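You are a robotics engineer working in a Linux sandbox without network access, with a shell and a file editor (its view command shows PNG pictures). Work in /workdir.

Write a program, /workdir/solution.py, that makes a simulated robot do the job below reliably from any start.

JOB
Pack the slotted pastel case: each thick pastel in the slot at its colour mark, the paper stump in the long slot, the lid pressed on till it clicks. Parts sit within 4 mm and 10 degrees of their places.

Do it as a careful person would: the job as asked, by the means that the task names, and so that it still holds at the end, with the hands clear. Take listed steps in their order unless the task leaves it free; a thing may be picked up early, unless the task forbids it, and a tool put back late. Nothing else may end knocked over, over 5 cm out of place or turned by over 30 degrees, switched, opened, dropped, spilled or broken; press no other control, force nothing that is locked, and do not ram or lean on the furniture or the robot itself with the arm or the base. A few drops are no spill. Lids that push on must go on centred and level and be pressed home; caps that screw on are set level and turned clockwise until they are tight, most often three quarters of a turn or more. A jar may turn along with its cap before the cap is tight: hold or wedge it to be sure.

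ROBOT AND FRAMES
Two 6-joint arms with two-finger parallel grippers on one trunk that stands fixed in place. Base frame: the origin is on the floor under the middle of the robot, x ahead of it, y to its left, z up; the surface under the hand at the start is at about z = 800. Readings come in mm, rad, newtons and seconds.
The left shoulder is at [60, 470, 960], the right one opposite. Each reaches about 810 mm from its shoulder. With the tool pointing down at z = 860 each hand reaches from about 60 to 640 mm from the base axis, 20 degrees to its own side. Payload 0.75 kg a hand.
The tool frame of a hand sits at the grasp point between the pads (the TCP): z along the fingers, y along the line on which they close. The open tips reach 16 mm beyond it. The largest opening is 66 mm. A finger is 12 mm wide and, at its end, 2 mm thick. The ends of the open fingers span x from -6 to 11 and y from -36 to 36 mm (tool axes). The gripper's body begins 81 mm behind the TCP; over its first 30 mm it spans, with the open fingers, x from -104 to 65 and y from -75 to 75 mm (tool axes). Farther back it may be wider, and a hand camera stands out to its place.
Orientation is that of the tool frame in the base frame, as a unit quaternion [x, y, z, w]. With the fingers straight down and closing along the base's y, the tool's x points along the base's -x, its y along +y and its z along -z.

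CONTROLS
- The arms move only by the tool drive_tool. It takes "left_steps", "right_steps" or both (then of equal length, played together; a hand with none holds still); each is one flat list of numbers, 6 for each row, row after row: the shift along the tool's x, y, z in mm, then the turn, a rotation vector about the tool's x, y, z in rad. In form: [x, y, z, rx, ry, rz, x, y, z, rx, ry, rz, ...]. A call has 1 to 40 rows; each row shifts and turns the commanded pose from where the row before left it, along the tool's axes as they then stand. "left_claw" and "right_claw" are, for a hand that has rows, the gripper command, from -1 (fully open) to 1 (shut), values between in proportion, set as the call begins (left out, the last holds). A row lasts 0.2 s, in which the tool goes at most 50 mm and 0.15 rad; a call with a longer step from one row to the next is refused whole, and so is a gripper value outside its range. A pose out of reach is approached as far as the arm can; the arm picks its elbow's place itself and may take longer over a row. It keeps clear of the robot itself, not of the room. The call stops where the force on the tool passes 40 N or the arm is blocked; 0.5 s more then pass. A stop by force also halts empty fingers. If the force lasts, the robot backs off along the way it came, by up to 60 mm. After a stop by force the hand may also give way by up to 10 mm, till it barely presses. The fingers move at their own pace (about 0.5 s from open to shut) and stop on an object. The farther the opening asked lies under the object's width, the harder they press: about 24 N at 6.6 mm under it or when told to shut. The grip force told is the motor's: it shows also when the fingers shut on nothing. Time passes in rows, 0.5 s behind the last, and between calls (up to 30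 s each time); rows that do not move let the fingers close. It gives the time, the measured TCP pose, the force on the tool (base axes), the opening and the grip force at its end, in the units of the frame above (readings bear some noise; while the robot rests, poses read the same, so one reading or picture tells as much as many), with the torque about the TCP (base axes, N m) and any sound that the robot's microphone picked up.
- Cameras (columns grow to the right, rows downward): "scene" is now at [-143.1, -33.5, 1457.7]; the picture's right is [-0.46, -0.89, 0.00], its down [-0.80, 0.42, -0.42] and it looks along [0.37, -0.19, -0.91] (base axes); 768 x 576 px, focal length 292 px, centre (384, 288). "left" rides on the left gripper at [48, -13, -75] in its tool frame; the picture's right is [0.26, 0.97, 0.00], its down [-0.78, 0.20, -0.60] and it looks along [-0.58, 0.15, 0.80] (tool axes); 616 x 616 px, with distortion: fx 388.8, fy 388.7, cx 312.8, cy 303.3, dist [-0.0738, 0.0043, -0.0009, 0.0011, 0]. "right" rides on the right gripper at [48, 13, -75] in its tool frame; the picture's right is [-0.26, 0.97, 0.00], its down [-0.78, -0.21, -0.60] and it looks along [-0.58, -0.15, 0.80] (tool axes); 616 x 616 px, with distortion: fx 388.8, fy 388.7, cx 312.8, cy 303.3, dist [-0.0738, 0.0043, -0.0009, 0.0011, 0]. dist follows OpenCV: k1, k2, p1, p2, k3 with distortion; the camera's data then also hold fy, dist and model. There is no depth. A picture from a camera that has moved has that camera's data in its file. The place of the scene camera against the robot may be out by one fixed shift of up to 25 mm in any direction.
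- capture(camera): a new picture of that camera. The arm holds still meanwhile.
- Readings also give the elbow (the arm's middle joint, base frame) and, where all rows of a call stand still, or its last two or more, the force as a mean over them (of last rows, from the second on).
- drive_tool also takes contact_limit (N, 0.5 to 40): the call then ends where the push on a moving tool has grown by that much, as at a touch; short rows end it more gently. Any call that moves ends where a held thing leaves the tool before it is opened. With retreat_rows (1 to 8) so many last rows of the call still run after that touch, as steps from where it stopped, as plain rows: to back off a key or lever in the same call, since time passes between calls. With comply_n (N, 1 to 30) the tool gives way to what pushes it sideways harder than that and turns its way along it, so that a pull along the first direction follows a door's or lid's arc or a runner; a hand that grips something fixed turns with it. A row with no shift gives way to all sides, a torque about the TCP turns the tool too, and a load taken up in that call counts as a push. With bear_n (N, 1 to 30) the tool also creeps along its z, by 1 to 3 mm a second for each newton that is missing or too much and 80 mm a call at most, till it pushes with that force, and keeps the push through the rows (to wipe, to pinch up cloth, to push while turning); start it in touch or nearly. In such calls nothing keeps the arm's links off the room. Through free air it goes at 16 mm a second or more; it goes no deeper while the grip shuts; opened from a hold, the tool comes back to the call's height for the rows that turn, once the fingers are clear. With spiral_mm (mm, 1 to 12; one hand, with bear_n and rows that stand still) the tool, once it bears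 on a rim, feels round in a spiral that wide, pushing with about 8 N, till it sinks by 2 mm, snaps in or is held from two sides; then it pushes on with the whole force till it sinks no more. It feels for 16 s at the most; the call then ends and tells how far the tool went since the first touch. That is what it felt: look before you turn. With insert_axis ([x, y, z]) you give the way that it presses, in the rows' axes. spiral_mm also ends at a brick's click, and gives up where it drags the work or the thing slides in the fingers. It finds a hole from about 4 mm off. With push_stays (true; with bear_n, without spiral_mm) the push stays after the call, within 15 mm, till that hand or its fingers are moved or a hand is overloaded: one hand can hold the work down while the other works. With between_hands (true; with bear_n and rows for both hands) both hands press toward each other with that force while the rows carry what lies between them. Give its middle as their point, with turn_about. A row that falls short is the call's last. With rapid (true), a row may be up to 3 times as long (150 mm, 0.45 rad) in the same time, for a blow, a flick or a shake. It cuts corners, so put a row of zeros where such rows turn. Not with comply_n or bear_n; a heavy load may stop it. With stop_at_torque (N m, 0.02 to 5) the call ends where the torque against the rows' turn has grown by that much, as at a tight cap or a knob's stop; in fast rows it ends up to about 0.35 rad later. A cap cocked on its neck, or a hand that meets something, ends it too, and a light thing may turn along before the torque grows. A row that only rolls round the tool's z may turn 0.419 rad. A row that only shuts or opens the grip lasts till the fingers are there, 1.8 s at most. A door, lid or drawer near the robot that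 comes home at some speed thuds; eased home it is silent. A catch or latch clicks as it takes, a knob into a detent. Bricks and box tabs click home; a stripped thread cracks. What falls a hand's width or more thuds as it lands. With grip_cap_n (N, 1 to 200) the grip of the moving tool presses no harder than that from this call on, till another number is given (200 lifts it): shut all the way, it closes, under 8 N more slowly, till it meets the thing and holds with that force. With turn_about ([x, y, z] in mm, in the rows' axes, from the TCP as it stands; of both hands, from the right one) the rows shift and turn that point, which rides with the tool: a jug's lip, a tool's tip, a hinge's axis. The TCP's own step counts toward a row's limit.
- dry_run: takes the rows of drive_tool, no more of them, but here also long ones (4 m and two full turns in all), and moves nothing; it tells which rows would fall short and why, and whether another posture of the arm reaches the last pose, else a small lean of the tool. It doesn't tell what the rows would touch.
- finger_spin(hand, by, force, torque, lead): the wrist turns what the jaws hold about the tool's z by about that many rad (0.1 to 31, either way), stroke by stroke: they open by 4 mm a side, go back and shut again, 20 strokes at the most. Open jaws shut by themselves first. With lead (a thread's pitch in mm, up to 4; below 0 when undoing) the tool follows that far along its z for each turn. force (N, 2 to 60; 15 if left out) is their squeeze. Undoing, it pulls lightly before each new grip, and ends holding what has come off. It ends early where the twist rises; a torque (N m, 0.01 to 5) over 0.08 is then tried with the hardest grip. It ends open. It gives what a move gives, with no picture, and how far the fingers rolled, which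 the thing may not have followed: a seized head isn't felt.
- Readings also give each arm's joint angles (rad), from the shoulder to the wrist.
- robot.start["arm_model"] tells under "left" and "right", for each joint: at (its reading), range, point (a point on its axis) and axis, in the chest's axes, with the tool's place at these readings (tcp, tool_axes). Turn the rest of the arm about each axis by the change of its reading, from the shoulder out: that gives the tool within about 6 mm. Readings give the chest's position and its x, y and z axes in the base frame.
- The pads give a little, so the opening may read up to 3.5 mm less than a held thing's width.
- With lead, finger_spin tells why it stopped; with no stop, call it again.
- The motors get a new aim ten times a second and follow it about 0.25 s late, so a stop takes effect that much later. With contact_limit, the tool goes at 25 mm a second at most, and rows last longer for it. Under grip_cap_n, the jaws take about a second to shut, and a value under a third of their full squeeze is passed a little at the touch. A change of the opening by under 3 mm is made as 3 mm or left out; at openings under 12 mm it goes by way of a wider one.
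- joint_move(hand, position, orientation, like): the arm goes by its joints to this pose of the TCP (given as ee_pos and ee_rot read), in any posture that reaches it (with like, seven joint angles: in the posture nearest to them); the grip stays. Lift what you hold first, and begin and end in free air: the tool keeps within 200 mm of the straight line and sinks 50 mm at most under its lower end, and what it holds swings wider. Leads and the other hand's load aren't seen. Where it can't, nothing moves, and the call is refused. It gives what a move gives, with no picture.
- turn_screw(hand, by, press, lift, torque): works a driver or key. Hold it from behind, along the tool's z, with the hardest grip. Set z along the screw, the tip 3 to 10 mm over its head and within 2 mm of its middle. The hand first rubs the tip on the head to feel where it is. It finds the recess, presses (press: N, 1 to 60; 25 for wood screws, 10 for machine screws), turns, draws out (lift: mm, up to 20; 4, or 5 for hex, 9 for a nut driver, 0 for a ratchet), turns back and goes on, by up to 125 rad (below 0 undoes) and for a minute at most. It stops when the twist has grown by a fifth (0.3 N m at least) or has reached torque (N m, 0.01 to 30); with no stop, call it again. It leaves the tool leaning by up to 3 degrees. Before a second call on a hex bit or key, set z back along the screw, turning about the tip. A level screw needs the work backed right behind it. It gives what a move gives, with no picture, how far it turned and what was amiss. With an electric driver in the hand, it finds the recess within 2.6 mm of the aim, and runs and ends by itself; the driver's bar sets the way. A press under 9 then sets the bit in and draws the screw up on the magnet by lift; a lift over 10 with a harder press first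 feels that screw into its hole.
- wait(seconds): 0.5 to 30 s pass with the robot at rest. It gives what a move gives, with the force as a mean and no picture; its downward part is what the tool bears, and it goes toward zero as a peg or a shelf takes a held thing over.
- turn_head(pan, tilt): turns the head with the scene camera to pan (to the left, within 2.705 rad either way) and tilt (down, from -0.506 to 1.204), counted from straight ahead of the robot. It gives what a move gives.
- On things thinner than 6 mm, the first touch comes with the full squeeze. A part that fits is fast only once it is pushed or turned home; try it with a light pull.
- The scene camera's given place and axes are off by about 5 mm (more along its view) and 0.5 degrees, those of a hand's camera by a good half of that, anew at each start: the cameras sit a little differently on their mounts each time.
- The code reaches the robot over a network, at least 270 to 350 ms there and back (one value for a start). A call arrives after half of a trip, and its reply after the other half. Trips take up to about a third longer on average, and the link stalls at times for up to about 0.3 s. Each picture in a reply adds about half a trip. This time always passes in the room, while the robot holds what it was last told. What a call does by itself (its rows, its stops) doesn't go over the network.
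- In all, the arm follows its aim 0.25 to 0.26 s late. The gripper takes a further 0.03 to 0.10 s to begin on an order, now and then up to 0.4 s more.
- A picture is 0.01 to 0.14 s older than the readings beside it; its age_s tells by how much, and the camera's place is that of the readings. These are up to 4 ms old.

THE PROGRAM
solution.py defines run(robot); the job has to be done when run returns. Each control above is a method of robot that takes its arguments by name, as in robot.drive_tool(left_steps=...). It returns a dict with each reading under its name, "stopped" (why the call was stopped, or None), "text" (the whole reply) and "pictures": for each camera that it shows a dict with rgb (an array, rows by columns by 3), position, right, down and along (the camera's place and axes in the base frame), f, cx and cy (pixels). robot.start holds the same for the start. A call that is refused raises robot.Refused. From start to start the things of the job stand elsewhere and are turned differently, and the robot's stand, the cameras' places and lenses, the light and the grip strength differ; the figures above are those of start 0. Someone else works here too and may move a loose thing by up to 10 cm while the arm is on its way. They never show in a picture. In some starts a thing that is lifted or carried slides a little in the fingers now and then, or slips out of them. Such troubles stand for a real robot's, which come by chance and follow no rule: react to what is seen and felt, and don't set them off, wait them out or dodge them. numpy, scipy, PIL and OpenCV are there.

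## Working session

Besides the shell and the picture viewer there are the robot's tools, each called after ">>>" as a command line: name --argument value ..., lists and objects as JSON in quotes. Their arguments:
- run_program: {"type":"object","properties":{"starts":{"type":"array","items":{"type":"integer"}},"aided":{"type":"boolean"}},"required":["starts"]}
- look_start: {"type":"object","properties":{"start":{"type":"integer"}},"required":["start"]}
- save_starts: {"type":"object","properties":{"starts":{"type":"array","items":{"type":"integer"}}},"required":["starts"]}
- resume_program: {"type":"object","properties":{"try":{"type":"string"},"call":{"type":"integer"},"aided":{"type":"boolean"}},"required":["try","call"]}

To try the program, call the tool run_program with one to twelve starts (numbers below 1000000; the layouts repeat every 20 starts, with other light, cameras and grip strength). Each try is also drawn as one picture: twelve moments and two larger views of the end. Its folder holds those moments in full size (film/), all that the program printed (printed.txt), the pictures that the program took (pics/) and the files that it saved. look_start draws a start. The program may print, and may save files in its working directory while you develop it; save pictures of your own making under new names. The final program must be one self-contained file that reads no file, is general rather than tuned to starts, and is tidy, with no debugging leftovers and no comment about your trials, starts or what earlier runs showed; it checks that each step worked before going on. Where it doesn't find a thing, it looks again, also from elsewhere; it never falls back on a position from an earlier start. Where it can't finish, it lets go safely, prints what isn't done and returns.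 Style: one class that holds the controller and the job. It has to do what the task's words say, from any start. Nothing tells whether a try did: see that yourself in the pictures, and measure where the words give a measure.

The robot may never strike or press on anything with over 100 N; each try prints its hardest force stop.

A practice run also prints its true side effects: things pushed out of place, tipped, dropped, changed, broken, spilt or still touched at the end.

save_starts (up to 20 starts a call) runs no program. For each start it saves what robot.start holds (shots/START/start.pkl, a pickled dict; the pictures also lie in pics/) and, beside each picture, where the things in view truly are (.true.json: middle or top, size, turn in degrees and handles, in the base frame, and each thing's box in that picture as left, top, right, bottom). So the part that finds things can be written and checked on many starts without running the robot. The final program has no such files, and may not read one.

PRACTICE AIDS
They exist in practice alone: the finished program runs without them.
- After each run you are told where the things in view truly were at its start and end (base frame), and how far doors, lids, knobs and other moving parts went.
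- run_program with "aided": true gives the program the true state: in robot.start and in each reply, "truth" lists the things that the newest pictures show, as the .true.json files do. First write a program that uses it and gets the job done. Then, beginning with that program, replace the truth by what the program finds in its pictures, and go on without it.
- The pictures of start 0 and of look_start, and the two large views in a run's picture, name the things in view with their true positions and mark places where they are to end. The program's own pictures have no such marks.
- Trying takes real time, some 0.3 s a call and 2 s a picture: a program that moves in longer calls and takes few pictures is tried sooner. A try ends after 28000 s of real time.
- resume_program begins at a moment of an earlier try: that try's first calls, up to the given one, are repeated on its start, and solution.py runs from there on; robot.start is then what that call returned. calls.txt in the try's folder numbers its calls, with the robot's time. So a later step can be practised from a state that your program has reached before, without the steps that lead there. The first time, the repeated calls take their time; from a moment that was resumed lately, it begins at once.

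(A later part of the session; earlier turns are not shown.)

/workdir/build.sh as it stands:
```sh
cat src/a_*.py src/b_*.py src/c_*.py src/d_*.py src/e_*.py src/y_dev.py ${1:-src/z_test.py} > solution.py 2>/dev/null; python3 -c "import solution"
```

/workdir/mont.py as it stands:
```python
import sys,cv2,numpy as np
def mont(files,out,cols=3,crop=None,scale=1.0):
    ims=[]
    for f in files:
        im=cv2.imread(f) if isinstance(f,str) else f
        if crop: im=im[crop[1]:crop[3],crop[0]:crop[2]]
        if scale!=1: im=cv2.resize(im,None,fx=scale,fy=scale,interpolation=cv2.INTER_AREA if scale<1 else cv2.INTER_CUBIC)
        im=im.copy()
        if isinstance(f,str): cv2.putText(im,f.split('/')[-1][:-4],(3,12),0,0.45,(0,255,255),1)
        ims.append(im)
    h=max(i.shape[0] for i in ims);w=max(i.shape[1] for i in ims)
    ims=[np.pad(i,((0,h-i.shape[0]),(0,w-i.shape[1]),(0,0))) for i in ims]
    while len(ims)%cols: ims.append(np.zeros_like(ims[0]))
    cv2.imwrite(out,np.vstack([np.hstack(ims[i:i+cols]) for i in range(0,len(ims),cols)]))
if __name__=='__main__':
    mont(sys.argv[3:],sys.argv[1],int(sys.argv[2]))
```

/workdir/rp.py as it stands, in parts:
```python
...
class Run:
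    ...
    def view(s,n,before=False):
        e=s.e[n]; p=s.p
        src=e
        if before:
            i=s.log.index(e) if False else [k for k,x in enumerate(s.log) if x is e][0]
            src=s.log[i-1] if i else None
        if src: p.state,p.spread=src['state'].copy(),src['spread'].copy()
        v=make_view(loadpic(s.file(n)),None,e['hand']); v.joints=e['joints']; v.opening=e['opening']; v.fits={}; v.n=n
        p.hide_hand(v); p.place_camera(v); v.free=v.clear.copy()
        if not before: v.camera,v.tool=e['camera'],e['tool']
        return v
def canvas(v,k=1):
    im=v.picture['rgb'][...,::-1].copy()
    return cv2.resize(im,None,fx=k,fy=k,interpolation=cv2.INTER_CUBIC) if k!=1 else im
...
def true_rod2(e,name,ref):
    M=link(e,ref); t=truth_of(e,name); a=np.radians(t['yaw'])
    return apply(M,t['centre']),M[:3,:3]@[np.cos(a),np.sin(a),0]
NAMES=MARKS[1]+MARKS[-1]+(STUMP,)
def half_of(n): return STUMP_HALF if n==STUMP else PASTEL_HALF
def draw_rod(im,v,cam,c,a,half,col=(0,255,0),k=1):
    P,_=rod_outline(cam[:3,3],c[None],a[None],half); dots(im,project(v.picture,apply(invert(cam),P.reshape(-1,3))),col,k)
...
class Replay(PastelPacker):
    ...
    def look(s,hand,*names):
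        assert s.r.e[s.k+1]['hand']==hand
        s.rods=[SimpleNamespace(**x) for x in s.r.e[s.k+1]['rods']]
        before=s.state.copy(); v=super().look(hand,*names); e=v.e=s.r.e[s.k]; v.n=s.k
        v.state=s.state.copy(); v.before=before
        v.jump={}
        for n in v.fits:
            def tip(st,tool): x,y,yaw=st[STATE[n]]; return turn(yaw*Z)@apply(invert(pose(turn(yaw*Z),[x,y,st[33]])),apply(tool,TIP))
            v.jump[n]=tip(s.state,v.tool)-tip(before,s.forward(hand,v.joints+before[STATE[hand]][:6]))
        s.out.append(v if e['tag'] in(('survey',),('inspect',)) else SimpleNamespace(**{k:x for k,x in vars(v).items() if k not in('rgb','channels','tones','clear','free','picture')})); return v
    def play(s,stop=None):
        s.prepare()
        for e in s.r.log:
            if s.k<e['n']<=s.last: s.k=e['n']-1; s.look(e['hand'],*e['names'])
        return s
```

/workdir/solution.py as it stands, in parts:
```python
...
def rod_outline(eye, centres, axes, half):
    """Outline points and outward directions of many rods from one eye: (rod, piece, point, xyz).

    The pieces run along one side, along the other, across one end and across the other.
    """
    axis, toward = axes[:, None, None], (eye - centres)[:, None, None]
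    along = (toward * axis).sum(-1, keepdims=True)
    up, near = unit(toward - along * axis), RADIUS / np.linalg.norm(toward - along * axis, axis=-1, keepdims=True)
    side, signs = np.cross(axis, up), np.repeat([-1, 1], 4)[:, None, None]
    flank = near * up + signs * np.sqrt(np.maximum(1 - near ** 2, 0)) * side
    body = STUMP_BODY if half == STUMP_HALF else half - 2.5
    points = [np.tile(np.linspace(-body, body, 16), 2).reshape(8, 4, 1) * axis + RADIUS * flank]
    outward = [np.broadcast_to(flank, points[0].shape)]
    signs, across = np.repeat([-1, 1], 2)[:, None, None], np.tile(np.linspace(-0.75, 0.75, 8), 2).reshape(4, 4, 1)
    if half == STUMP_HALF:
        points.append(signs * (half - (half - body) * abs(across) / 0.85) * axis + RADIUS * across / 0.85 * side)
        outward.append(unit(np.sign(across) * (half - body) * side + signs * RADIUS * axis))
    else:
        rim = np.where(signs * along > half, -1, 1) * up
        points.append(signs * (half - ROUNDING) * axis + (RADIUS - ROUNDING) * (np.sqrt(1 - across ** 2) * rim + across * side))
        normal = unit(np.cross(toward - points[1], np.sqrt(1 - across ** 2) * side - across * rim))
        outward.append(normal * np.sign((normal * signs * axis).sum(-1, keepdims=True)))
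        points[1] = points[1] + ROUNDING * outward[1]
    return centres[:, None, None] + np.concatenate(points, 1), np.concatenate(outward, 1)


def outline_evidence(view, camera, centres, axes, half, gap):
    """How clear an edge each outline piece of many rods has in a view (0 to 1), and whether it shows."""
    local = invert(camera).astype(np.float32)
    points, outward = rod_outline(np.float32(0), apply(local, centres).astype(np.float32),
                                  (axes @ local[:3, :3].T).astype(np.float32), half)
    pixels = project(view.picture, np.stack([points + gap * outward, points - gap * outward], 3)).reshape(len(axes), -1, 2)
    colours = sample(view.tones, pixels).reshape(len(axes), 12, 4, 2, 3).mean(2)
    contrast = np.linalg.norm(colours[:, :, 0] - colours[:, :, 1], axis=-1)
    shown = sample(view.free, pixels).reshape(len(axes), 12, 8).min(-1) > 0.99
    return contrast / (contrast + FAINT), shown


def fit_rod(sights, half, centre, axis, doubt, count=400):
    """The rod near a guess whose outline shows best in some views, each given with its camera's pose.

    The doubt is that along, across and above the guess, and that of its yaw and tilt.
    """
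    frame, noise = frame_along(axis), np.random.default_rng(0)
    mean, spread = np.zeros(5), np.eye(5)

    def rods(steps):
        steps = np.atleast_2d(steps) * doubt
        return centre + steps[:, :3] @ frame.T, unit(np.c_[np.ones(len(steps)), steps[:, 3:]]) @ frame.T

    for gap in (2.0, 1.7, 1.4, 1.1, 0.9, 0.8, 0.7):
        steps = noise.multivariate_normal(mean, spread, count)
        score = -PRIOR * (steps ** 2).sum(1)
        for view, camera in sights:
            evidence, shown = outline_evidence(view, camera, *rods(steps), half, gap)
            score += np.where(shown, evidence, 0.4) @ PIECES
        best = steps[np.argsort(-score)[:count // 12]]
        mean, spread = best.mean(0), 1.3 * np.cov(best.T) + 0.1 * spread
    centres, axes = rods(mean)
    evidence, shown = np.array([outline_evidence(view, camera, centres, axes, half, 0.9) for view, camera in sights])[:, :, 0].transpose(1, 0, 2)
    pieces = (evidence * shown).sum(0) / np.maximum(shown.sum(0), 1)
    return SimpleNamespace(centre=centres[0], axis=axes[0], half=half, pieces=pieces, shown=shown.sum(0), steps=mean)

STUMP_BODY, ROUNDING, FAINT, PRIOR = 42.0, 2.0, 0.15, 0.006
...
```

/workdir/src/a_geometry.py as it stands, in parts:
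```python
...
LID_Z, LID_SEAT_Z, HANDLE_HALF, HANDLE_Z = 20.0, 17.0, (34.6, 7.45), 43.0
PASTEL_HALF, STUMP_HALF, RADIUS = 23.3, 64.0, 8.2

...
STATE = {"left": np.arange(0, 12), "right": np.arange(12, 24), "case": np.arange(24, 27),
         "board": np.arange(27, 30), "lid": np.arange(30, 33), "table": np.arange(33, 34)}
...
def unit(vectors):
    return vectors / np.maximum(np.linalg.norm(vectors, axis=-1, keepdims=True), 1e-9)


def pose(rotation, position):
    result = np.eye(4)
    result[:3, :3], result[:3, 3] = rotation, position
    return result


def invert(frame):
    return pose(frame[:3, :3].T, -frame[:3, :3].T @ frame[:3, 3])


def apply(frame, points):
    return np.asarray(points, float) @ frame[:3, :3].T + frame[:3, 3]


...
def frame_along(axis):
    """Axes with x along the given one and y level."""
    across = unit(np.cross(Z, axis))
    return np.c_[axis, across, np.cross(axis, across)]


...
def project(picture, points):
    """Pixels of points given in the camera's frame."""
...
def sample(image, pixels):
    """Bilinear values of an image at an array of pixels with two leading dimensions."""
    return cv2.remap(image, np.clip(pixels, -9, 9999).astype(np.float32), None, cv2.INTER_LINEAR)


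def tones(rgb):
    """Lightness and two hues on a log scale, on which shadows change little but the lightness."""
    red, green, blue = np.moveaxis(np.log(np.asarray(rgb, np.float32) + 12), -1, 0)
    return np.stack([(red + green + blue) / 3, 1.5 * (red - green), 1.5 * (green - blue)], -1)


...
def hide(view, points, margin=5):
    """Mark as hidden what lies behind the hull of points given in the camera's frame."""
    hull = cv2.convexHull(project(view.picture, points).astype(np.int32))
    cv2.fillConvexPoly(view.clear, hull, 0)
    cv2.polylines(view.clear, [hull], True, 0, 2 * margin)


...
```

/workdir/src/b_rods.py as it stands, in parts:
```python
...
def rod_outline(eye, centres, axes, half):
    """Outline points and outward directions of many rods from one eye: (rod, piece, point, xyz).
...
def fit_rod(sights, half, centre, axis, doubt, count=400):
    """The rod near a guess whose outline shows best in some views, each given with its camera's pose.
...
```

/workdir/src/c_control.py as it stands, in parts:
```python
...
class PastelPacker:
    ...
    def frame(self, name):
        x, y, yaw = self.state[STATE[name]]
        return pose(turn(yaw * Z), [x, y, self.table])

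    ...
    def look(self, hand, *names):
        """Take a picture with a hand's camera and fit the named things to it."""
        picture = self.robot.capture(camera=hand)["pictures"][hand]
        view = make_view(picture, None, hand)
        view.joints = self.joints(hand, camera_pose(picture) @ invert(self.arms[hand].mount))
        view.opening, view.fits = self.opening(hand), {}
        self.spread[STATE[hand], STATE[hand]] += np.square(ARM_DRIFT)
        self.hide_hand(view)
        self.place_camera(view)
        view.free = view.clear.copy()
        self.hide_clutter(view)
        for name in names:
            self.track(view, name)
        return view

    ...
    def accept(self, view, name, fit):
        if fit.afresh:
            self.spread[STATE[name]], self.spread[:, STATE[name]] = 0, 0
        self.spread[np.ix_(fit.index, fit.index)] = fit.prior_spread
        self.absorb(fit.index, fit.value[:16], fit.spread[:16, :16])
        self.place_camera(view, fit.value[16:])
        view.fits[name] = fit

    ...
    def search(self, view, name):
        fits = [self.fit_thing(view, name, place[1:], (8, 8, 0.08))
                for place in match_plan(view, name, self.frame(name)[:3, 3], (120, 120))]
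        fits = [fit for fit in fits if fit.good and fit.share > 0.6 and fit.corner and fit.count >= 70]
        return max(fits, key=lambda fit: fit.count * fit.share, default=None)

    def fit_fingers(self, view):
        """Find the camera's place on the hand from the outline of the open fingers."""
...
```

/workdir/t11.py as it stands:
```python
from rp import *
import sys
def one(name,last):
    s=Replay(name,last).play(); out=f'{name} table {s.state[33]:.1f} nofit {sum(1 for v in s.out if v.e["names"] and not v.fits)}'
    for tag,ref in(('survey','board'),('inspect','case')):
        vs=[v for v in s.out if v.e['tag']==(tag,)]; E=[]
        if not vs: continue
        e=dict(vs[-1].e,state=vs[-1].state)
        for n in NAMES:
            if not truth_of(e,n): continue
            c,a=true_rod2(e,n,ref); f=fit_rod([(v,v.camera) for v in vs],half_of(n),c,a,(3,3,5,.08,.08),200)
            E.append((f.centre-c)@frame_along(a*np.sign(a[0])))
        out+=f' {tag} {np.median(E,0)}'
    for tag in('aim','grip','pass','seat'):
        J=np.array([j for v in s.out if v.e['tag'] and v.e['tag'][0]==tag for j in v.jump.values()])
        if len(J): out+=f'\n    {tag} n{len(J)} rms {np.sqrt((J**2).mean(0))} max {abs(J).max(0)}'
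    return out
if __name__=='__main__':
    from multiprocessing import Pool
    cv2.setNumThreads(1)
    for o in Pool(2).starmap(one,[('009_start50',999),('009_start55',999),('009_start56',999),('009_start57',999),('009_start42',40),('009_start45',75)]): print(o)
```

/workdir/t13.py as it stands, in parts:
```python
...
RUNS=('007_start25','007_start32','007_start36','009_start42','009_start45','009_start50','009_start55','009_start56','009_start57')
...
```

View /tmp/m.png

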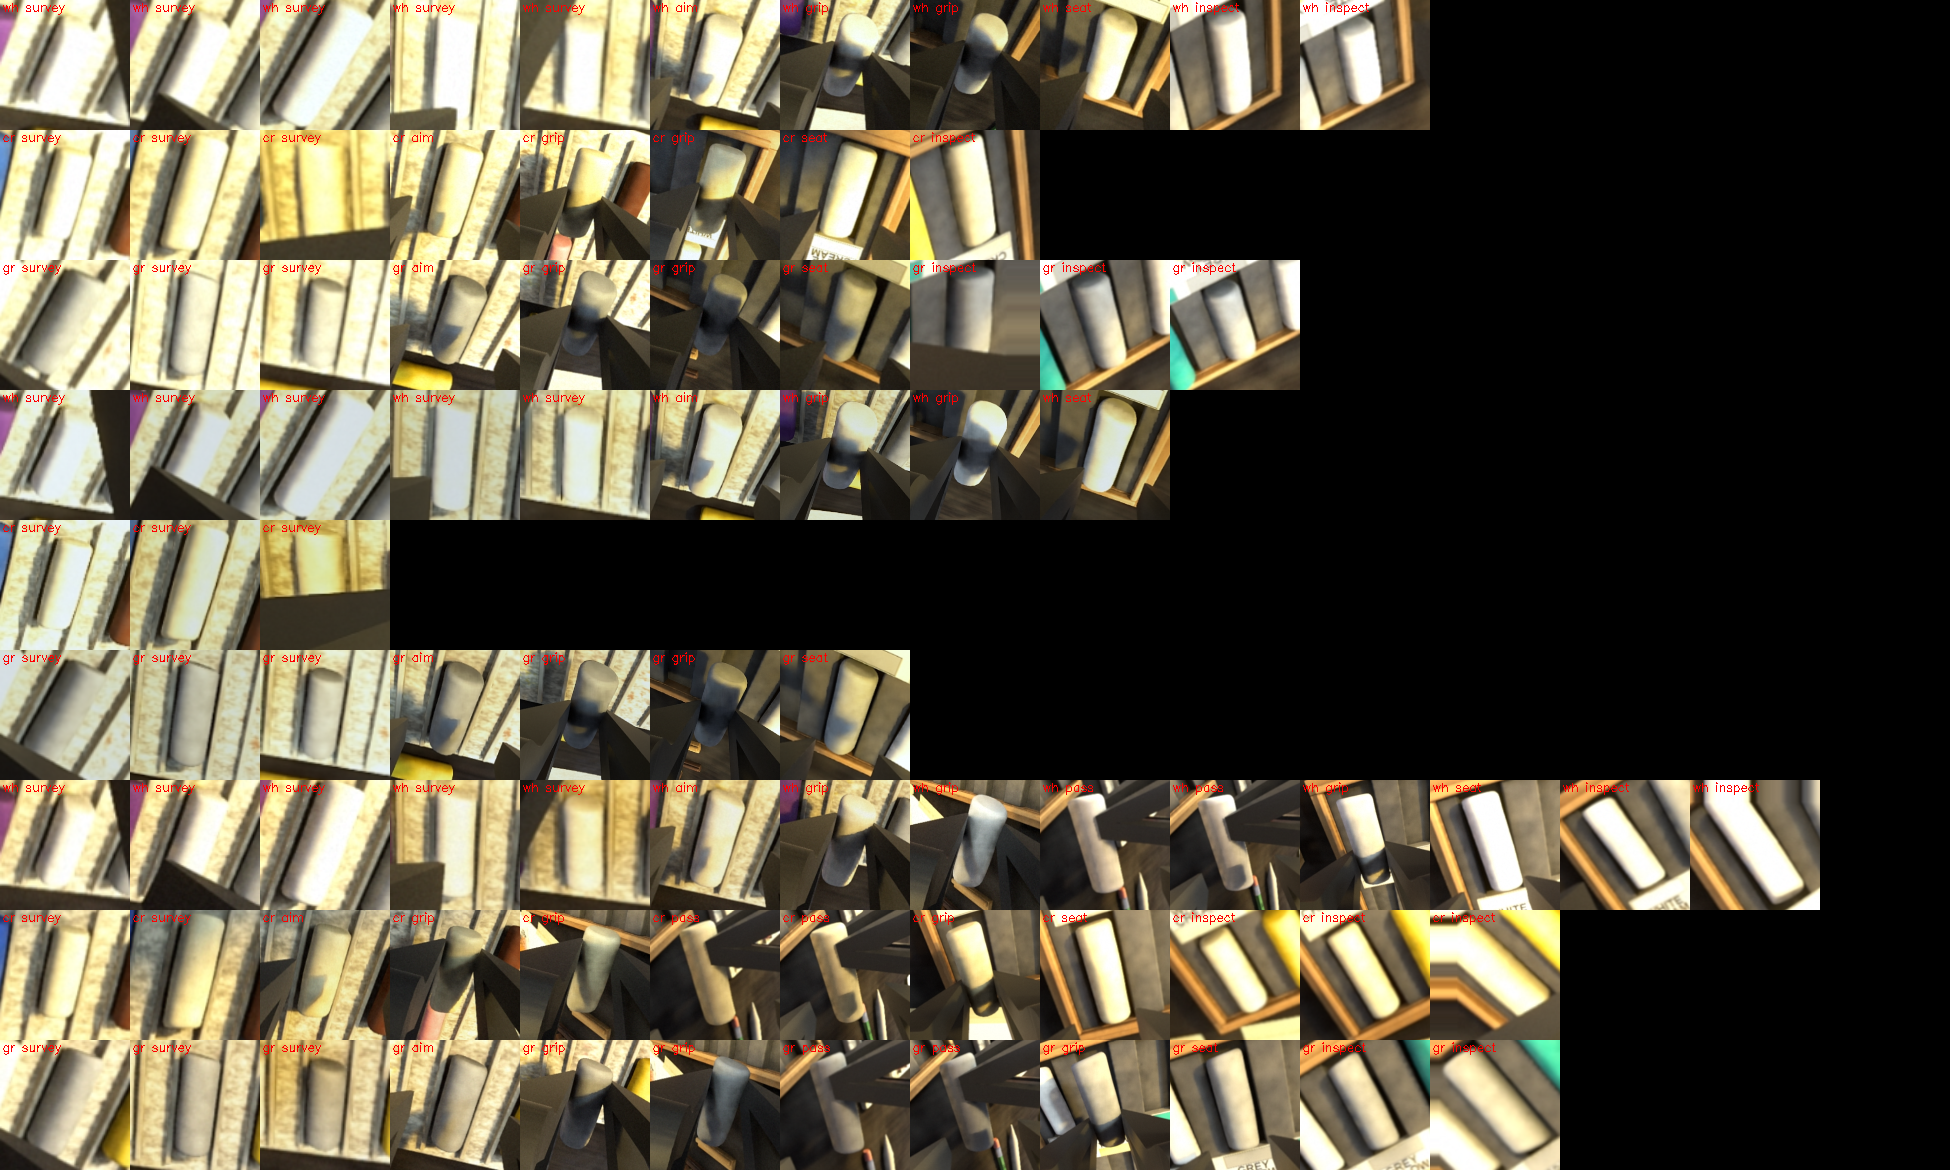

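```bash
cd /workdir && python3 - <<'E'
s=open('rp.py').read()
old=s[s.index("    def play(s,stop=None):"):]
new='''    def play(s,stop=None):
        done=set()
        for e in s.r.log:
            if e['n']>s.last: break
            s.k=e['n']-1; h=e['hand']
            if e['tag'] or e['names']: s.look(h,*e['names'])
            elif h not in done:
                if s.fit_fingers(s.look(h)): done.add(h)
            else:
                name='board' if h=='left' else 'lid' if abs(e['state'][30])>1 else 'case'
                if name in done: continue
                s.state[STATE[name]]=e['state'][STATE[name]]; v=s.look(h); fit=s.search(v,name)
                if fit and fit.sides>=3: s.accept(v,name,fit); done.add(name)
        if len(done)<5: print('not found',done)
        return s
'''
s=s.replace(old,new); open('rp.py','w').write(s)
E
OMP_NUM_THREADS=1 timeout 400 python3 t11.py
cat > t15.py <<'E'
from rp import *
from t13 import RUNS
def rodpix(v,c,a,half):
    up=unit(np.cross(np.cross(a,v.camera[:3,3]-c),a)); sd=np.cross(a,up)
    P=np.array([c+x*a+RADIUS*(np.sqrt(1-t*t)*up+t*sd) for x in np.linspace(-17,17,12) for t in np.linspace(-.8,.8,9)])
    px=project(v.picture,apply(invert(v.camera),P))[None]
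    if sample(v.free,px).mean()<.99: return None
    return sample(v.rgb,px)[0]
def boardpix(v,f,c,rods):
    g=np.array([[x,y,6] for x in np.arange(-135,136,2.5) for y in np.arange(-70,71,2.5)]); P=apply(f,g); d=np.linalg.norm((P-c)[:,:2],axis=1)
    w=SimpleNamespace(picture=v.picture,clear=v.free.copy())
    for cc,a,h in rods: hide(w,apply(invert(v.camera),rod_outline(v.camera[:3,3],cc[None],a[None],h)[0].reshape(-1,3)),2)
    px=project(v.picture,apply(invert(v.camera),P))[None]; ok=sample(w.clear,px)[0]>.99
    if ok.sum()<50: return None
    i=np.argsort(np.where(ok,d,1e9))[:min(300,ok.sum())]; return sample(v.rgb,px)[0][i]
D={}
for name in RUNS:
    r=Run(name); es=[e for e in r.log if e['tag']==('survey',)]; vs=[r.view(e['n']) for e in es]; e=es[-1]
    rods=[]
    for n in NAMES:
        f=fit_rod([(v,v.camera) for v in vs],half_of(n),*true_rod2(e,n,'board'),(1,1,1,.02,.02),150); rods.append((f.centre,f.axis,f.half))
    for n,(c,a,h) in zip(NAMES,rods):
        cs=[(rodpix(v,c,a,h),boardpix(v,r.p.frame('board'),c,rods)) for v in vs]; D[name,n]=[x for x in cs if x[0] is not None and x[1] is not None]
pickle.dump(D,open('/tmp/D.pkl','wb'))
E
python3 t15.py; cat > t16.py <<'E'
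from rp import *
from t13 import RUNS
np.set_printoptions(precision=2)
D=pickle.load(open('/tmp/D.pkl','rb'))
def part(x,lo,hi):
    t=tones(x); i=np.argsort(t[:,0]); return t[i[int(lo*len(i)):int(hi*len(i))]].mean(0)
for lab,f in (('mean',lambda x,b:part(x,0,1)-part(b,0,1)),('mean/bright',lambda x,b:part(x,0,1)-part(b,.4,1)),('dark/mean',lambda x,b:part(x,0,.5)-part(b,0,1))):
    print(lab); F=np.array([[np.mean([f(*c) for c in D[r,n]],0) for n in NAMES] for r in RUNS])
    for k in (0,1,6,8,7): print('  ',NAMES[k],F[:,k].mean(0),F[:,k].std(0))
    for a,b in((0,6),(1,6),(0,1)): d=F[:,a]-F[:,b]; print('  ',NAMES[a],'-',NAMES[b],d[:,0],d[:,2])
E
python3 t16.py
```

```text
not found {'board', 'lid', 'right', 'left'}
009_start50 table 799.0 nofit 13 survey [-0.2  0.3 -0.3] inspect [-0.  -0.2  0.1]
    aim n12 rms [0.2 0.4 0.4] max [0.6 1.2 0.7]
    grip n12 rms [0.2 1.1 0.2] max [0.4 3.5 0.4]
    pass n22 rms [0.7 1.1 0.3] max [3.3 5.3 1.3]
    seat n12 rms [0.2 0.3 0.2] max [0.3 0.6 0.5]
009_start55 table 796.8 nofit 12 survey [ 0.3  0.  -1.2] inspect [ 0.3 -0.4 -0. ]
    aim n13 rms [0.5 1.2 0.3] max [0.9 4.  0.5]
    grip n13 rms [0.3 0.6 0.3] max [0.7 1.4 0.6]
    pass n16 rms [0.3 0.3 0.1] max [1.  1.2 0.2]
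    seat n13 rms [0.1 0.4 0.2] max [0.3 1.  0.3]
009_start56 table 795.6 nofit 17 survey [ 0.8 -0.3 -1.3] inspect [ 0.3 -0.4 -0.5]
    aim n11 rms [0.5 0.2 0.3] max [1.4 0.4 0.5]
    grip n19 rms [0.6 0.5 0.7] max [1.3 1.5 2.3]
    pass n11 rms [0.4 0.3 0.2] max [0.7 0.6 0.4]
    seat n11 rms [0.3 0.6 0.2] max [0.5 1.7 0.5]
009_start57 table 797.9 nofit 12 survey [ 0.3 -0.5 -0.5] inspect [ 1.1 -0.1 -0.4]
    aim n11 rms [0.2 0.5 0.2] max [0.5 1.  0.3]
    grip n15 rms [0.2 0.4 0.4] max [0.4 1.  1. ]
    pass n20 rms [0.2 0.4 0.2] max [0.7 0.9 0.4]
    seat n13 rms [1.3 1.  0.2] max [4.6 3.2 0.3]
009_start42 table 797.9 nofit 5 survey [ 0.1 -0.5 -1.1]
    aim n2 rms [0.2 0.2 0.3] max [0.2 0.3 0.3]
    grip n5 rms [0.3 0.5 0.7] max [0.5 0.8 1.5]
    pass n2 rms [0.8 2.1 0.5] max [1.  3.  0.8]
    seat n2 rms [0.2 0.2 0.1] max [0.2 0.2 0.1]
009_start45 table 796.8 nofit 22 survey [ 0.7 -0.5 -1.6]
    aim n9 rms [0.7 0.7 0.4] max [1.8 1.5 0.8]
    grip n9 rms [0.3 1.4 0.5] max [0.6 3.8 1.3]
    seat n5 rms [0.3 0.9 0.2] max [0.6 1.7 0.3]
mean
   white [ 0.26 -0.05 -0.23] [0.03 0.03 0.07]
   grey [ 0.01 -0.02 -0.13] [0.02 0.02 0.04]
   cream [ 0.22 -0.02 -0.02] [0.03 0.01 0.08]
   pink [ 0.05  0.39 -0.2 ] [0.07 0.12 0.03]
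   yellow [-0.06  0.01  0.95] [0.04 0.02 0.23]
   white - cream [0.02 0.03 0.02 0.05 0.   0.11 0.02 0.04 0.06] [-0.16 -0.15 -0.12 -0.34 -0.14 -0.26 -0.31 -0.15 -0.32]
   grey - cream [-0.25 -0.19 -0.19 -0.2  -0.29 -0.21 -0.23 -0.19 -0.17] [-0.22  0.08 -0.   -0.17 -0.22 -0.18 -0.18  0.03 -0.19]
   white - grey [0.27 0.21 0.21 0.25 0.29 0.32 0.24 0.23 0.24] [ 0.06 -0.23 -0.12 -0.17  0.09 -0.08 -0.13 -0.19 -0.13]
mean/bright
   white [ 0.07 -0.04 -0.26] [0.04 0.03 0.08]
   grey [-0.15 -0.01 -0.14] [0.03 0.04 0.07]
   cream [ 0.   -0.02 -0.07] [0.02 0.01 0.07]
   pink [-0.13  0.4  -0.23] [0.05 0.11 0.04]
   yellow [-0.24  0.03  0.95] [0.05 0.02 0.22]
   white - cream [0.12 0.03 0.04 0.09 0.12 0.07 0.03 0.05 0.09] [-0.12 -0.12 -0.09 -0.33 -0.09 -0.29 -0.28 -0.12 -0.29]
   grey - cream [-0.15 -0.15 -0.11 -0.15 -0.23 -0.18 -0.17 -0.14 -0.11] [-0.22  0.15  0.05 -0.12 -0.22 -0.15 -0.13  0.09 -0.13]
   white - grey [0.27 0.19 0.15 0.24 0.34 0.25 0.2  0.19 0.19] [ 0.1  -0.27 -0.14 -0.21  0.12 -0.14 -0.14 -0.21 -0.16]
dark/mean
   white [ 0.16 -0.03 -0.19] [0.04 0.02 0.06]
   grey [-0.1  -0.03 -0.17] [0.04 0.03 0.05]
   cream [0.08 0.01 0.04] [0.03 0.01 0.03]
   pink [-0.1   0.5  -0.23] [0.06 0.06 0.03]
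   yellow [-0.24  0.09  1.29] [0.08 0.03 0.22]
   white - cream [0.07 0.06 0.06 0.12 0.05 0.19 0.05 0.08 0.09] [-0.18 -0.22 -0.21 -0.25 -0.12 -0.21 -0.27 -0.26 -0.34]
   grey - cream [-0.19 -0.19 -0.15 -0.15 -0.29 -0.15 -0.15 -0.22 -0.1 ] [-0.32 -0.08 -0.15 -0.18 -0.31 -0.26 -0.22 -0.14 -0.27]
   white - grey [0.26 0.26 0.21 0.27 0.33 0.34 0.21 0.31 0.19] [ 0.13 -0.14 -0.06 -0.06  0.19  0.06 -0.05 -0.12 -0.07]
```

```bash
cd /workdir && cat > src/b_rods.py <<'E'


# ---------------------------------------------------------------- rods in pictures

def rod_outline(eye, centres, axes, half):
    """Outline points and outward directions of many rods from one eye: (rod, piece, point, xyz).

    Four pieces run along each side, then two across each end.
    """
    axis, toward = axes[:, None, None], (eye - centres)[:, None, None]
    along = (toward * axis).sum(-1, keepdims=True)
    up, near = unit(toward - along * axis), RADIUS / np.linalg.norm(toward - along * axis, axis=-1, keepdims=True)
    side, signs = np.cross(axis, up), np.float32([-1, 1])[:, None, None]
    flank = near * up + signs.repeat(4, 0) * np.sqrt(np.maximum(1 - near ** 2, 0)) * side
    body = STUMP_BODY if half == STUMP_HALF else half - ROUNDING
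    sides = np.tile(np.linspace(-body, body, 16, dtype=np.float32), 2).reshape(8, 4, 1) * axis + RADIUS * flank
    signs, across = signs.repeat(2, 0), np.tile(np.linspace(-0.75, 0.75, 8, dtype=np.float32), 2).reshape(4, 4, 1)
    if half == STUMP_HALF:
        ends = signs * (half - (half - body) * abs(across)) * axis + RADIUS * across * side
        outward = unit(np.sign(across) * (half - body) * side + signs * RADIUS * axis)
    else:
        rim, height = np.sign(half - signs * along) * up, np.sqrt(1 - across ** 2)
        ends = signs * body * axis + (RADIUS - ROUNDING) * (height * rim + across * side)
        outward = unit(np.cross(toward - ends, height * side - across * rim))
        outward *= np.sign((outward * signs * axis).sum(-1, keepdims=True))
        ends += ROUNDING * outward
    return (centres[:, None, None] + np.concatenate([sides, ends], 1),
            np.concatenate([np.broadcast_to(flank, sides.shape), outward], 1))


def outline_evidence(view, camera, centres, axes, half, gap):
    """How clear an edge each outline piece of many rods has in a view (0 to 1), and whether it shows."""
    local = invert(camera)
    points, outward = rod_outline(0, np.float32(apply(local, centres)), np.float32(axes @ local[:3, :3].T), half)
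    pixels = project(view.picture, np.stack([points + gap * outward, points - gap * outward], 2)).reshape(len(axes), -1, 2)
    steps = sample(view.tones, pixels).reshape(len(axes), 12, 2, 4, 3).mean(3)
    contrast = np.linalg.norm(steps[:, :, 0] - steps[:, :, 1], axis=-1)
    shown = sample(view.free, pixels).reshape(len(axes), 12, 8).min(-1) > 0.99
    return contrast / (contrast + FAINT_EDGE), shown


def outline_marks(sights, centres, axes, half, gap):
    """The evidence for the two sides and the two ends of many rods, and in how many views they show."""
    total, count = np.zeros((2, len(axes), 12))
    for view, camera in sights:
        inside = np.flatnonzero(sample(view.near_free, project(view.picture, apply(invert(camera), centres))[None])[0])
        if len(inside):
            evidence, shown = outline_evidence(view, camera, centres[inside], axes[inside], half, gap)
            total[inside] += evidence * shown
            count[inside] += shown
    total, count = (np.add.reduceat(values, [0, 4, 8, 10], 1) / [4, 4, 2, 2] for values in (total, count))
    return (total + 0.05) / (count + 0.25), count


def fit_rod(sights, half, centre, axis, doubt, count=400):
    """The rod near a guess whose outline shows best in some views, each given with its camera's pose.

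    The doubt is that along, across and above the guess, and that of its yaw and its tilt.
    """
    frame, noise = frame_along(axis), np.random.default_rng(0)
    mean, spread = np.zeros(5), np.eye(5)

    def rods(steps):
        steps = np.atleast_2d(steps) * doubt
        return centre + steps[:, :3] @ frame.T, unit(np.c_[np.ones(len(steps)), steps[:, 3:]]) @ frame.T

    for gap in (2.0, 1.7, 1.4, 1.1, 0.9, 0.8, 0.7):
        steps = noise.multivariate_normal(mean, spread, count)
        score = -0.08 * (steps ** 2).sum(1)
        for view, camera in sights:
            evidence, shown = outline_evidence(view, camera, *rods(steps), half, gap)
            score += np.where(shown, evidence, 0.4) @ np.repeat([1, 1.5], [8, 4])
        best = steps[np.argsort(-score)[:count // 12]]
        mean, spread = best.mean(0), 1.3 * np.cov(best.T) + 0.1 * spread
    centres, axes = rods(mean)
    marks, seen = outline_marks(sights, centres, axes, half, 1.0)
    return SimpleNamespace(centre=centres[0], axis=axes[0], half=half, marks=marks[0], seen=seen[0])


def rod_surface(view, camera, rod):
    """The tones on the side of a rod that a view shows, row by row along it; None if it is hidden."""
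    toward = camera[:3, 3] - rod.centre
    up = unit(toward - (toward @ rod.axis) * rod.axis)
    along, across = (grid[..., None] for grid in np.meshgrid(np.linspace(-0.7, 0.7, 14), np.linspace(-0.8, 0.8, 9), indexing="ij"))
    points = rod.centre + along * rod.half * rod.axis + RADIUS * (np.sqrt(1 - across ** 2) * up + across * np.cross(rod.axis, up))
    pixels = project(view.picture, apply(invert(camera), points))
    rows = sample(view.free, pixels).min(1) > 0.99
    return sample(view.tones, pixels)[rows] if rows.sum() >= 8 else None


def scan_rods(sights, half, spots, count):
    """The best rough guesses (middle, axis) for rods that lie at some of the spots."""
    yaws = np.arange(0, np.pi, np.radians(15 if half == PASTEL_HALF else 5))
    axes = np.c_[np.cos(yaws), np.sin(yaws), 0 * yaws]
    scores = np.array([np.log(outline_marks(sights, spots, np.tile(axis, (len(spots), 1)), half, 2.5)[0]).sum(1) for axis in axes])
    guesses = []
    for _ in range(count):
        turned, best = np.unravel_index(scores.argmax(), scores.shape)
        guesses.append((spots[best], axes[turned]))
        local = abs((spots - spots[best]) @ frame_along(axes[turned]))
        scores[np.ix_(abs(axes @ axes[turned]) > 0.8, (local[:, 0] < 0.5 * half) & (local[:, 1] < 7))] = -np.inf
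    return guesses
E
python3 - <<'E'
p='src/a_geometry.py'; s=open(p).read()
s=s.replace("PASTEL_HALF, STUMP_HALF, RADIUS = 23.3, 64.0, 8.2","PASTEL_HALF, STUMP_HALF, STUMP_BODY, RADIUS, ROUNDING = 23.3, 64.0, 42.0, 8.2, 2.0\nFAINT_EDGE = 0.15")
s=s.replace('''np.clip(pixels, -9, 9999).astype(np.float32), None''','''np.clip(pixels, -9, 9999).astype(np.float32), None''')
open(p,'w').write(s)
p='src/c_control.py'; s=open(p).read()
s=s.replace("        view.free = view.clear.copy()\n","        view.free, view.near_free = view.clear.copy(), cv2.dilate(view.clear, np.ones((25, 25)))\n")
open(p,'w').write(s)
s=open('rp.py').read()
s=s.replace("v.free=v.clear.copy()","v.free=v.clear.copy(); v.near_free=cv2.dilate(v.clear,np.ones((25,25)))").replace("'clear','free',","'clear','free','near_free',")
open('rp.py','w').write(s)
E
./build.sh src/z_aided.py; cat > t17.py <<'E'
from rp import *
from t13 import RUNS
import time
def one(name):
    r=Run(name); es=[e for e in r.log if e['tag']==('survey',)]; vs=[r.view(e['n']) for e in es]; e=es[-1]; p=r.p
    sights=[(v,v.camera) for v in vs]; b=p.frame('board'); T={n:true_rod2(e,n,'board') for n in NAMES}; out=[]; t=time.time()
    for half,step,count in((PASTEL_HALF,3,45),(STUMP_HALF,4,6)):
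        g=np.array([[x,y,0.] for x in np.arange(-230,231,step) for y in np.arange(-165,166,step)]); g[:,2]=np.where((abs(g[:,0])<140)&(abs(g[:,1])<75),14,8)
        for k,(c,a) in enumerate(scan_rods(sights,half,apply(b,g),count)):
            f=fit_rod(sights,half,c,a,(3,2,1.5,.1 if half<30 else .04,.04),150)
            tn=[n for n in NAMES if half_of(n)==half and np.linalg.norm((T[n][0]-f.centre)[:2])<4 and abs(T[n][1]@f.axis)>.98]
            sf=[s for s in(rod_surface(v,v.camera,f) for v in vs) if s is not None]
            rough=np.median([np.linalg.norm(np.diff(s,axis=0),axis=-1).mean() for s in sf]) if sf else 1
            rough2=np.median([np.linalg.norm(np.diff(s,2,axis=1).mean(0),axis=-1).mean() for s in sf]) if sf else 1
            out.append(dict(run=name,k=k,half=half,true=tn[0] if tn else None,marks=f.marks,seen=f.seen,rough=rough,rough2=rough2,c=apply(invert(b),f.centre),err=(f.centre-T[tn[0]][0])@frame_along(f.axis) if tn else None,col=np.mean([s.mean((0,1)) for s in sf],0) if sf else None,axis=f.axis,centre=f.centre))
    print(name,round(time.time()-t),'missing',set(NAMES)-{o['true'] for o in out},'last rank',max(min(o['k'] for o in out if o['true']==n) for n in NAMES if any(o['true']==n for o in out)))
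    return out
if __name__=='__main__':
    from multiprocessing import Pool
    cv2.setNumThreads(1)
    pickle.dump(sum(Pool(2).map(one,RUNS),[]),open('/tmp/C.pkl','wb'))
E
OMP_NUM_THREADS=1 timeout 560 python3 t17.py
```

```text
007_start36 13 missing {'cream', 'white', 'grey', 'stump'} last rank 13
009_start42 13 missing {'black', 'cream', 'grey', 'stump'} last rank 13
009_start45 14 missing {'cream', 'grey', 'stump'} last rank 9
009_start50 14 missing {'cream', 'grey', 'stump'} last rank 10
009_start57 14 missing {'cream', 'grey', 'stump'} last rank 39
007_start25 13 missing {'cream', 'grey', 'stump'} last rank 9
007_start32 13 missing {'black', 'cream', 'grey', 'stump'} last rank 10
009_start55 14 missing {'cream', 'grey', 'stump'} last rank 12
009_start56 14 missing {'cream', 'grey', 'stump'} last rank 28
```

```bash
cd /workdir && cat > t18.py <<'E'
from rp import *
np.set_printoptions(precision=2)
C=pickle.load(open('/tmp/C.pkl','rb'))
name='009_start55'
for o in [o for o in C if o['run']==name][:26]+[o for o in C if o['run']==name][-6:]: print(o['k'],o['true'],o['c'].round(),o['marks'],o['seen'].round(1),round(o['rough'],3),round(o['rough2'],3))
r=Run(name); es=[e for e in r.log if e['tag']==('survey',)]; vs=[r.view(e['n']) for e in es]; e=es[-1]; sights=[(v,v.camera) for v in vs]
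ims=[canvas(v,2) for v in vs]
for n in NAMES:
    c,a=true_rod2(e,n,'board'); f=fit_rod(sights,half_of(n),c,a,(1,1,1,.02,.02))
    sf=[s for s in(rod_surface(v,v.camera,f) for v in vs) if s is not None]
    if n in('cream','grey','stump','white'): print(n,apply(invert(r.p.frame('board')),f.centre).round(),f.marks,outline_marks(sights,f.centre[None],f.axis[None],f.half,2.5)[0],f.seen,np.median([np.linalg.norm(np.diff(s,axis=0),axis=-1).mean() for s in sf]))
    for im,v in zip(ims,vs): draw_rod(im,v,v.camera,f.centre,f.axis,f.half,k=2)
mont([ims[1][:640,450:1232],ims[4][:640,:1000]],'/tmp/m.png',2)
E
python3 t18.py
```

```text
0 red [-39. -36.  13.] [0.82 0.77 0.82 0.78] [3. 3. 3. 3.] 0.094 0.066
1 purple [39. 37. 12.] [0.81 0.79 0.8  0.67] [3.8 3.8 4.  3. ] 0.064 0.056
2 teal [ -17. -107.    6.] [0.81 0.78 0.82 0.81] [2. 2. 2. 2.] 0.068 0.035
3 yellow [-78.  37.  13.] [0.73 0.8  0.8  0.78] [3.8 3.8 3.  4. ] 0.067 0.129
4 blue [117. -37.  11.] [0.77 0.75 0.79 0.72] [2. 2. 2. 2.] 0.068 0.052
5 brown [ 40. -37.  13.] [0.77 0.72 0.76 0.73] [2.5 2.5 2.  3. ] 0.078 0.061
6 orange [-78. -36.  13.] [0.74 0.78 0.81 0.77] [2.5 2.2 2.  2. ] 0.07 0.11
7 None [-51. -33.  15.] [0.52 0.61 0.77 0.7 ] [3.  2.8 3.  3. ] 0.339 0.068
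8 black [115.  38.  13.] [0.84 0.63 0.8  0.63] [3.5 3.  4.  3. ] 0.084 0.062
9 None [-51. -41.  12.] [0.61 0.54 0.82 0.66] [2.8 3.  3.  2.5] 0.377 0.056
10 pink [79. 37. 13.] [0.73 0.78 0.67 0.68] [3.8 3.5 4.  3. ] 0.038 0.071
11 None [129. 153.   8.] [0.79 0.71 0.55 0.48] [3. 3. 3. 3.] 0.041 0.325
12 white [ 0. 39. 13.] [0.65 0.74 0.56 0.66] [5.  4.2 5.  4.5] 0.024 0.072
13 None [-68. -30.  14.] [0.53 0.59 0.7  0.67] [2.5 3.  3.5 2. ] 0.365 0.063
14 None [151. 158.   9.] [0.48 0.63 0.64 0.63] [3. 3. 3. 3.] 0.209 0.053
15 None [131.  41.  13.] [0.61 0.86 0.48 0.61] [3. 3. 3. 3.] 0.105 0.435
16 orange [-78. -36.  13.] [0.74 0.78 0.8  0.77] [2.5 2.2 2.  2. ] 0.069 0.111
17 None [-66. -42.  15.] [0.58 0.57 0.68 0.7 ] [2.5 2.8 3.  2. ] 0.393 0.072
18 None [-48. -38.  13.] [0.56 0.53 0.84 0.61] [3.2 2.8 3.  3. ] 0.323 0.056
19 None [141. 157.   8.] [0.46 0.55 0.77 0.64] [3. 3. 3. 3.] 0.364 0.029
20 None [-57. -55.  14.] [0.62 0.6  0.73 0.55] [2.2 3.2 2.5 2.5] 0.227 0.134
21 None [30. 40. 14.] [0.48 0.49 0.77 0.6 ] [4. 3. 3. 4.] 0.246 0.04
22 None [-37. -53.  11.] [0.61 0.7  0.77 0.45] [2.8 2.5 3.  2. ] 0.277 0.062
23 None [124. -37.  13.] [0.5  0.54 0.59 0.72] [2. 2. 2. 2.] 0.323 0.047
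24 None [-89.  40.  13.] [0.52 0.55 0.82 0.58] [3.8 3.8 4.  2.5] 0.206 0.031
25 None [-81. -59.  14.] [0.56 0.59 0.64 0.64] [2.2 2.5 2.5 2. ] 0.346 0.085
0 None [39.  3. 13.] [0.77 0.68 0.54 0.5 ] [3.5 3.5 2.  3. ] 0.34 0.07
1 None [134.  -1.  14.] [0.7  0.7  0.7  0.67] [2. 2. 2. 2.] 0.165 0.358
2 None [132. 168.   7.] [0.69 0.81 0.67 0.64] [3. 3. 3. 3.] 0.076 0.314
3 None [-49.  -9.  14.] [0.59 0.55 0.69 0.71] [3. 3. 2. 3.] 0.402 0.087
4 None [-77.  -1.  13.] [0.62 0.72 0.56 0.64] [2.5 2.8 1.  3. ] 0.368 0.111
5 None [147. 167.   9.] [0.53 0.64 0.68 0.69] [3. 3. 3. 3.] 0.388 0.045
white [-0. 39. 13.] [0.7  0.73 0.55 0.61] [[0.75 0.82 0.71 0.75]] [5.   4.25 4.5  4.5 ] 0.023569
grey [-39.  38.  12.] [0.65 0.75 0.61 0.56] [[0.54 0.63 0.68 0.55]] [3.5  4.25 3.   4.  ] 0.028228033
cream [ 79. -37.  14.] [0.7  0.75 0.54 0.53] [[0.66 0.73 0.5  0.61]] [2.5  2.25 2.   3.  ] 0.03822007
stump [-119.    2.   14.] [0.29 0.75 0.71 0.51] [[0.24 0.78 0.72 0.52]] [2. 2. 2. 2.] 0.049837276
```

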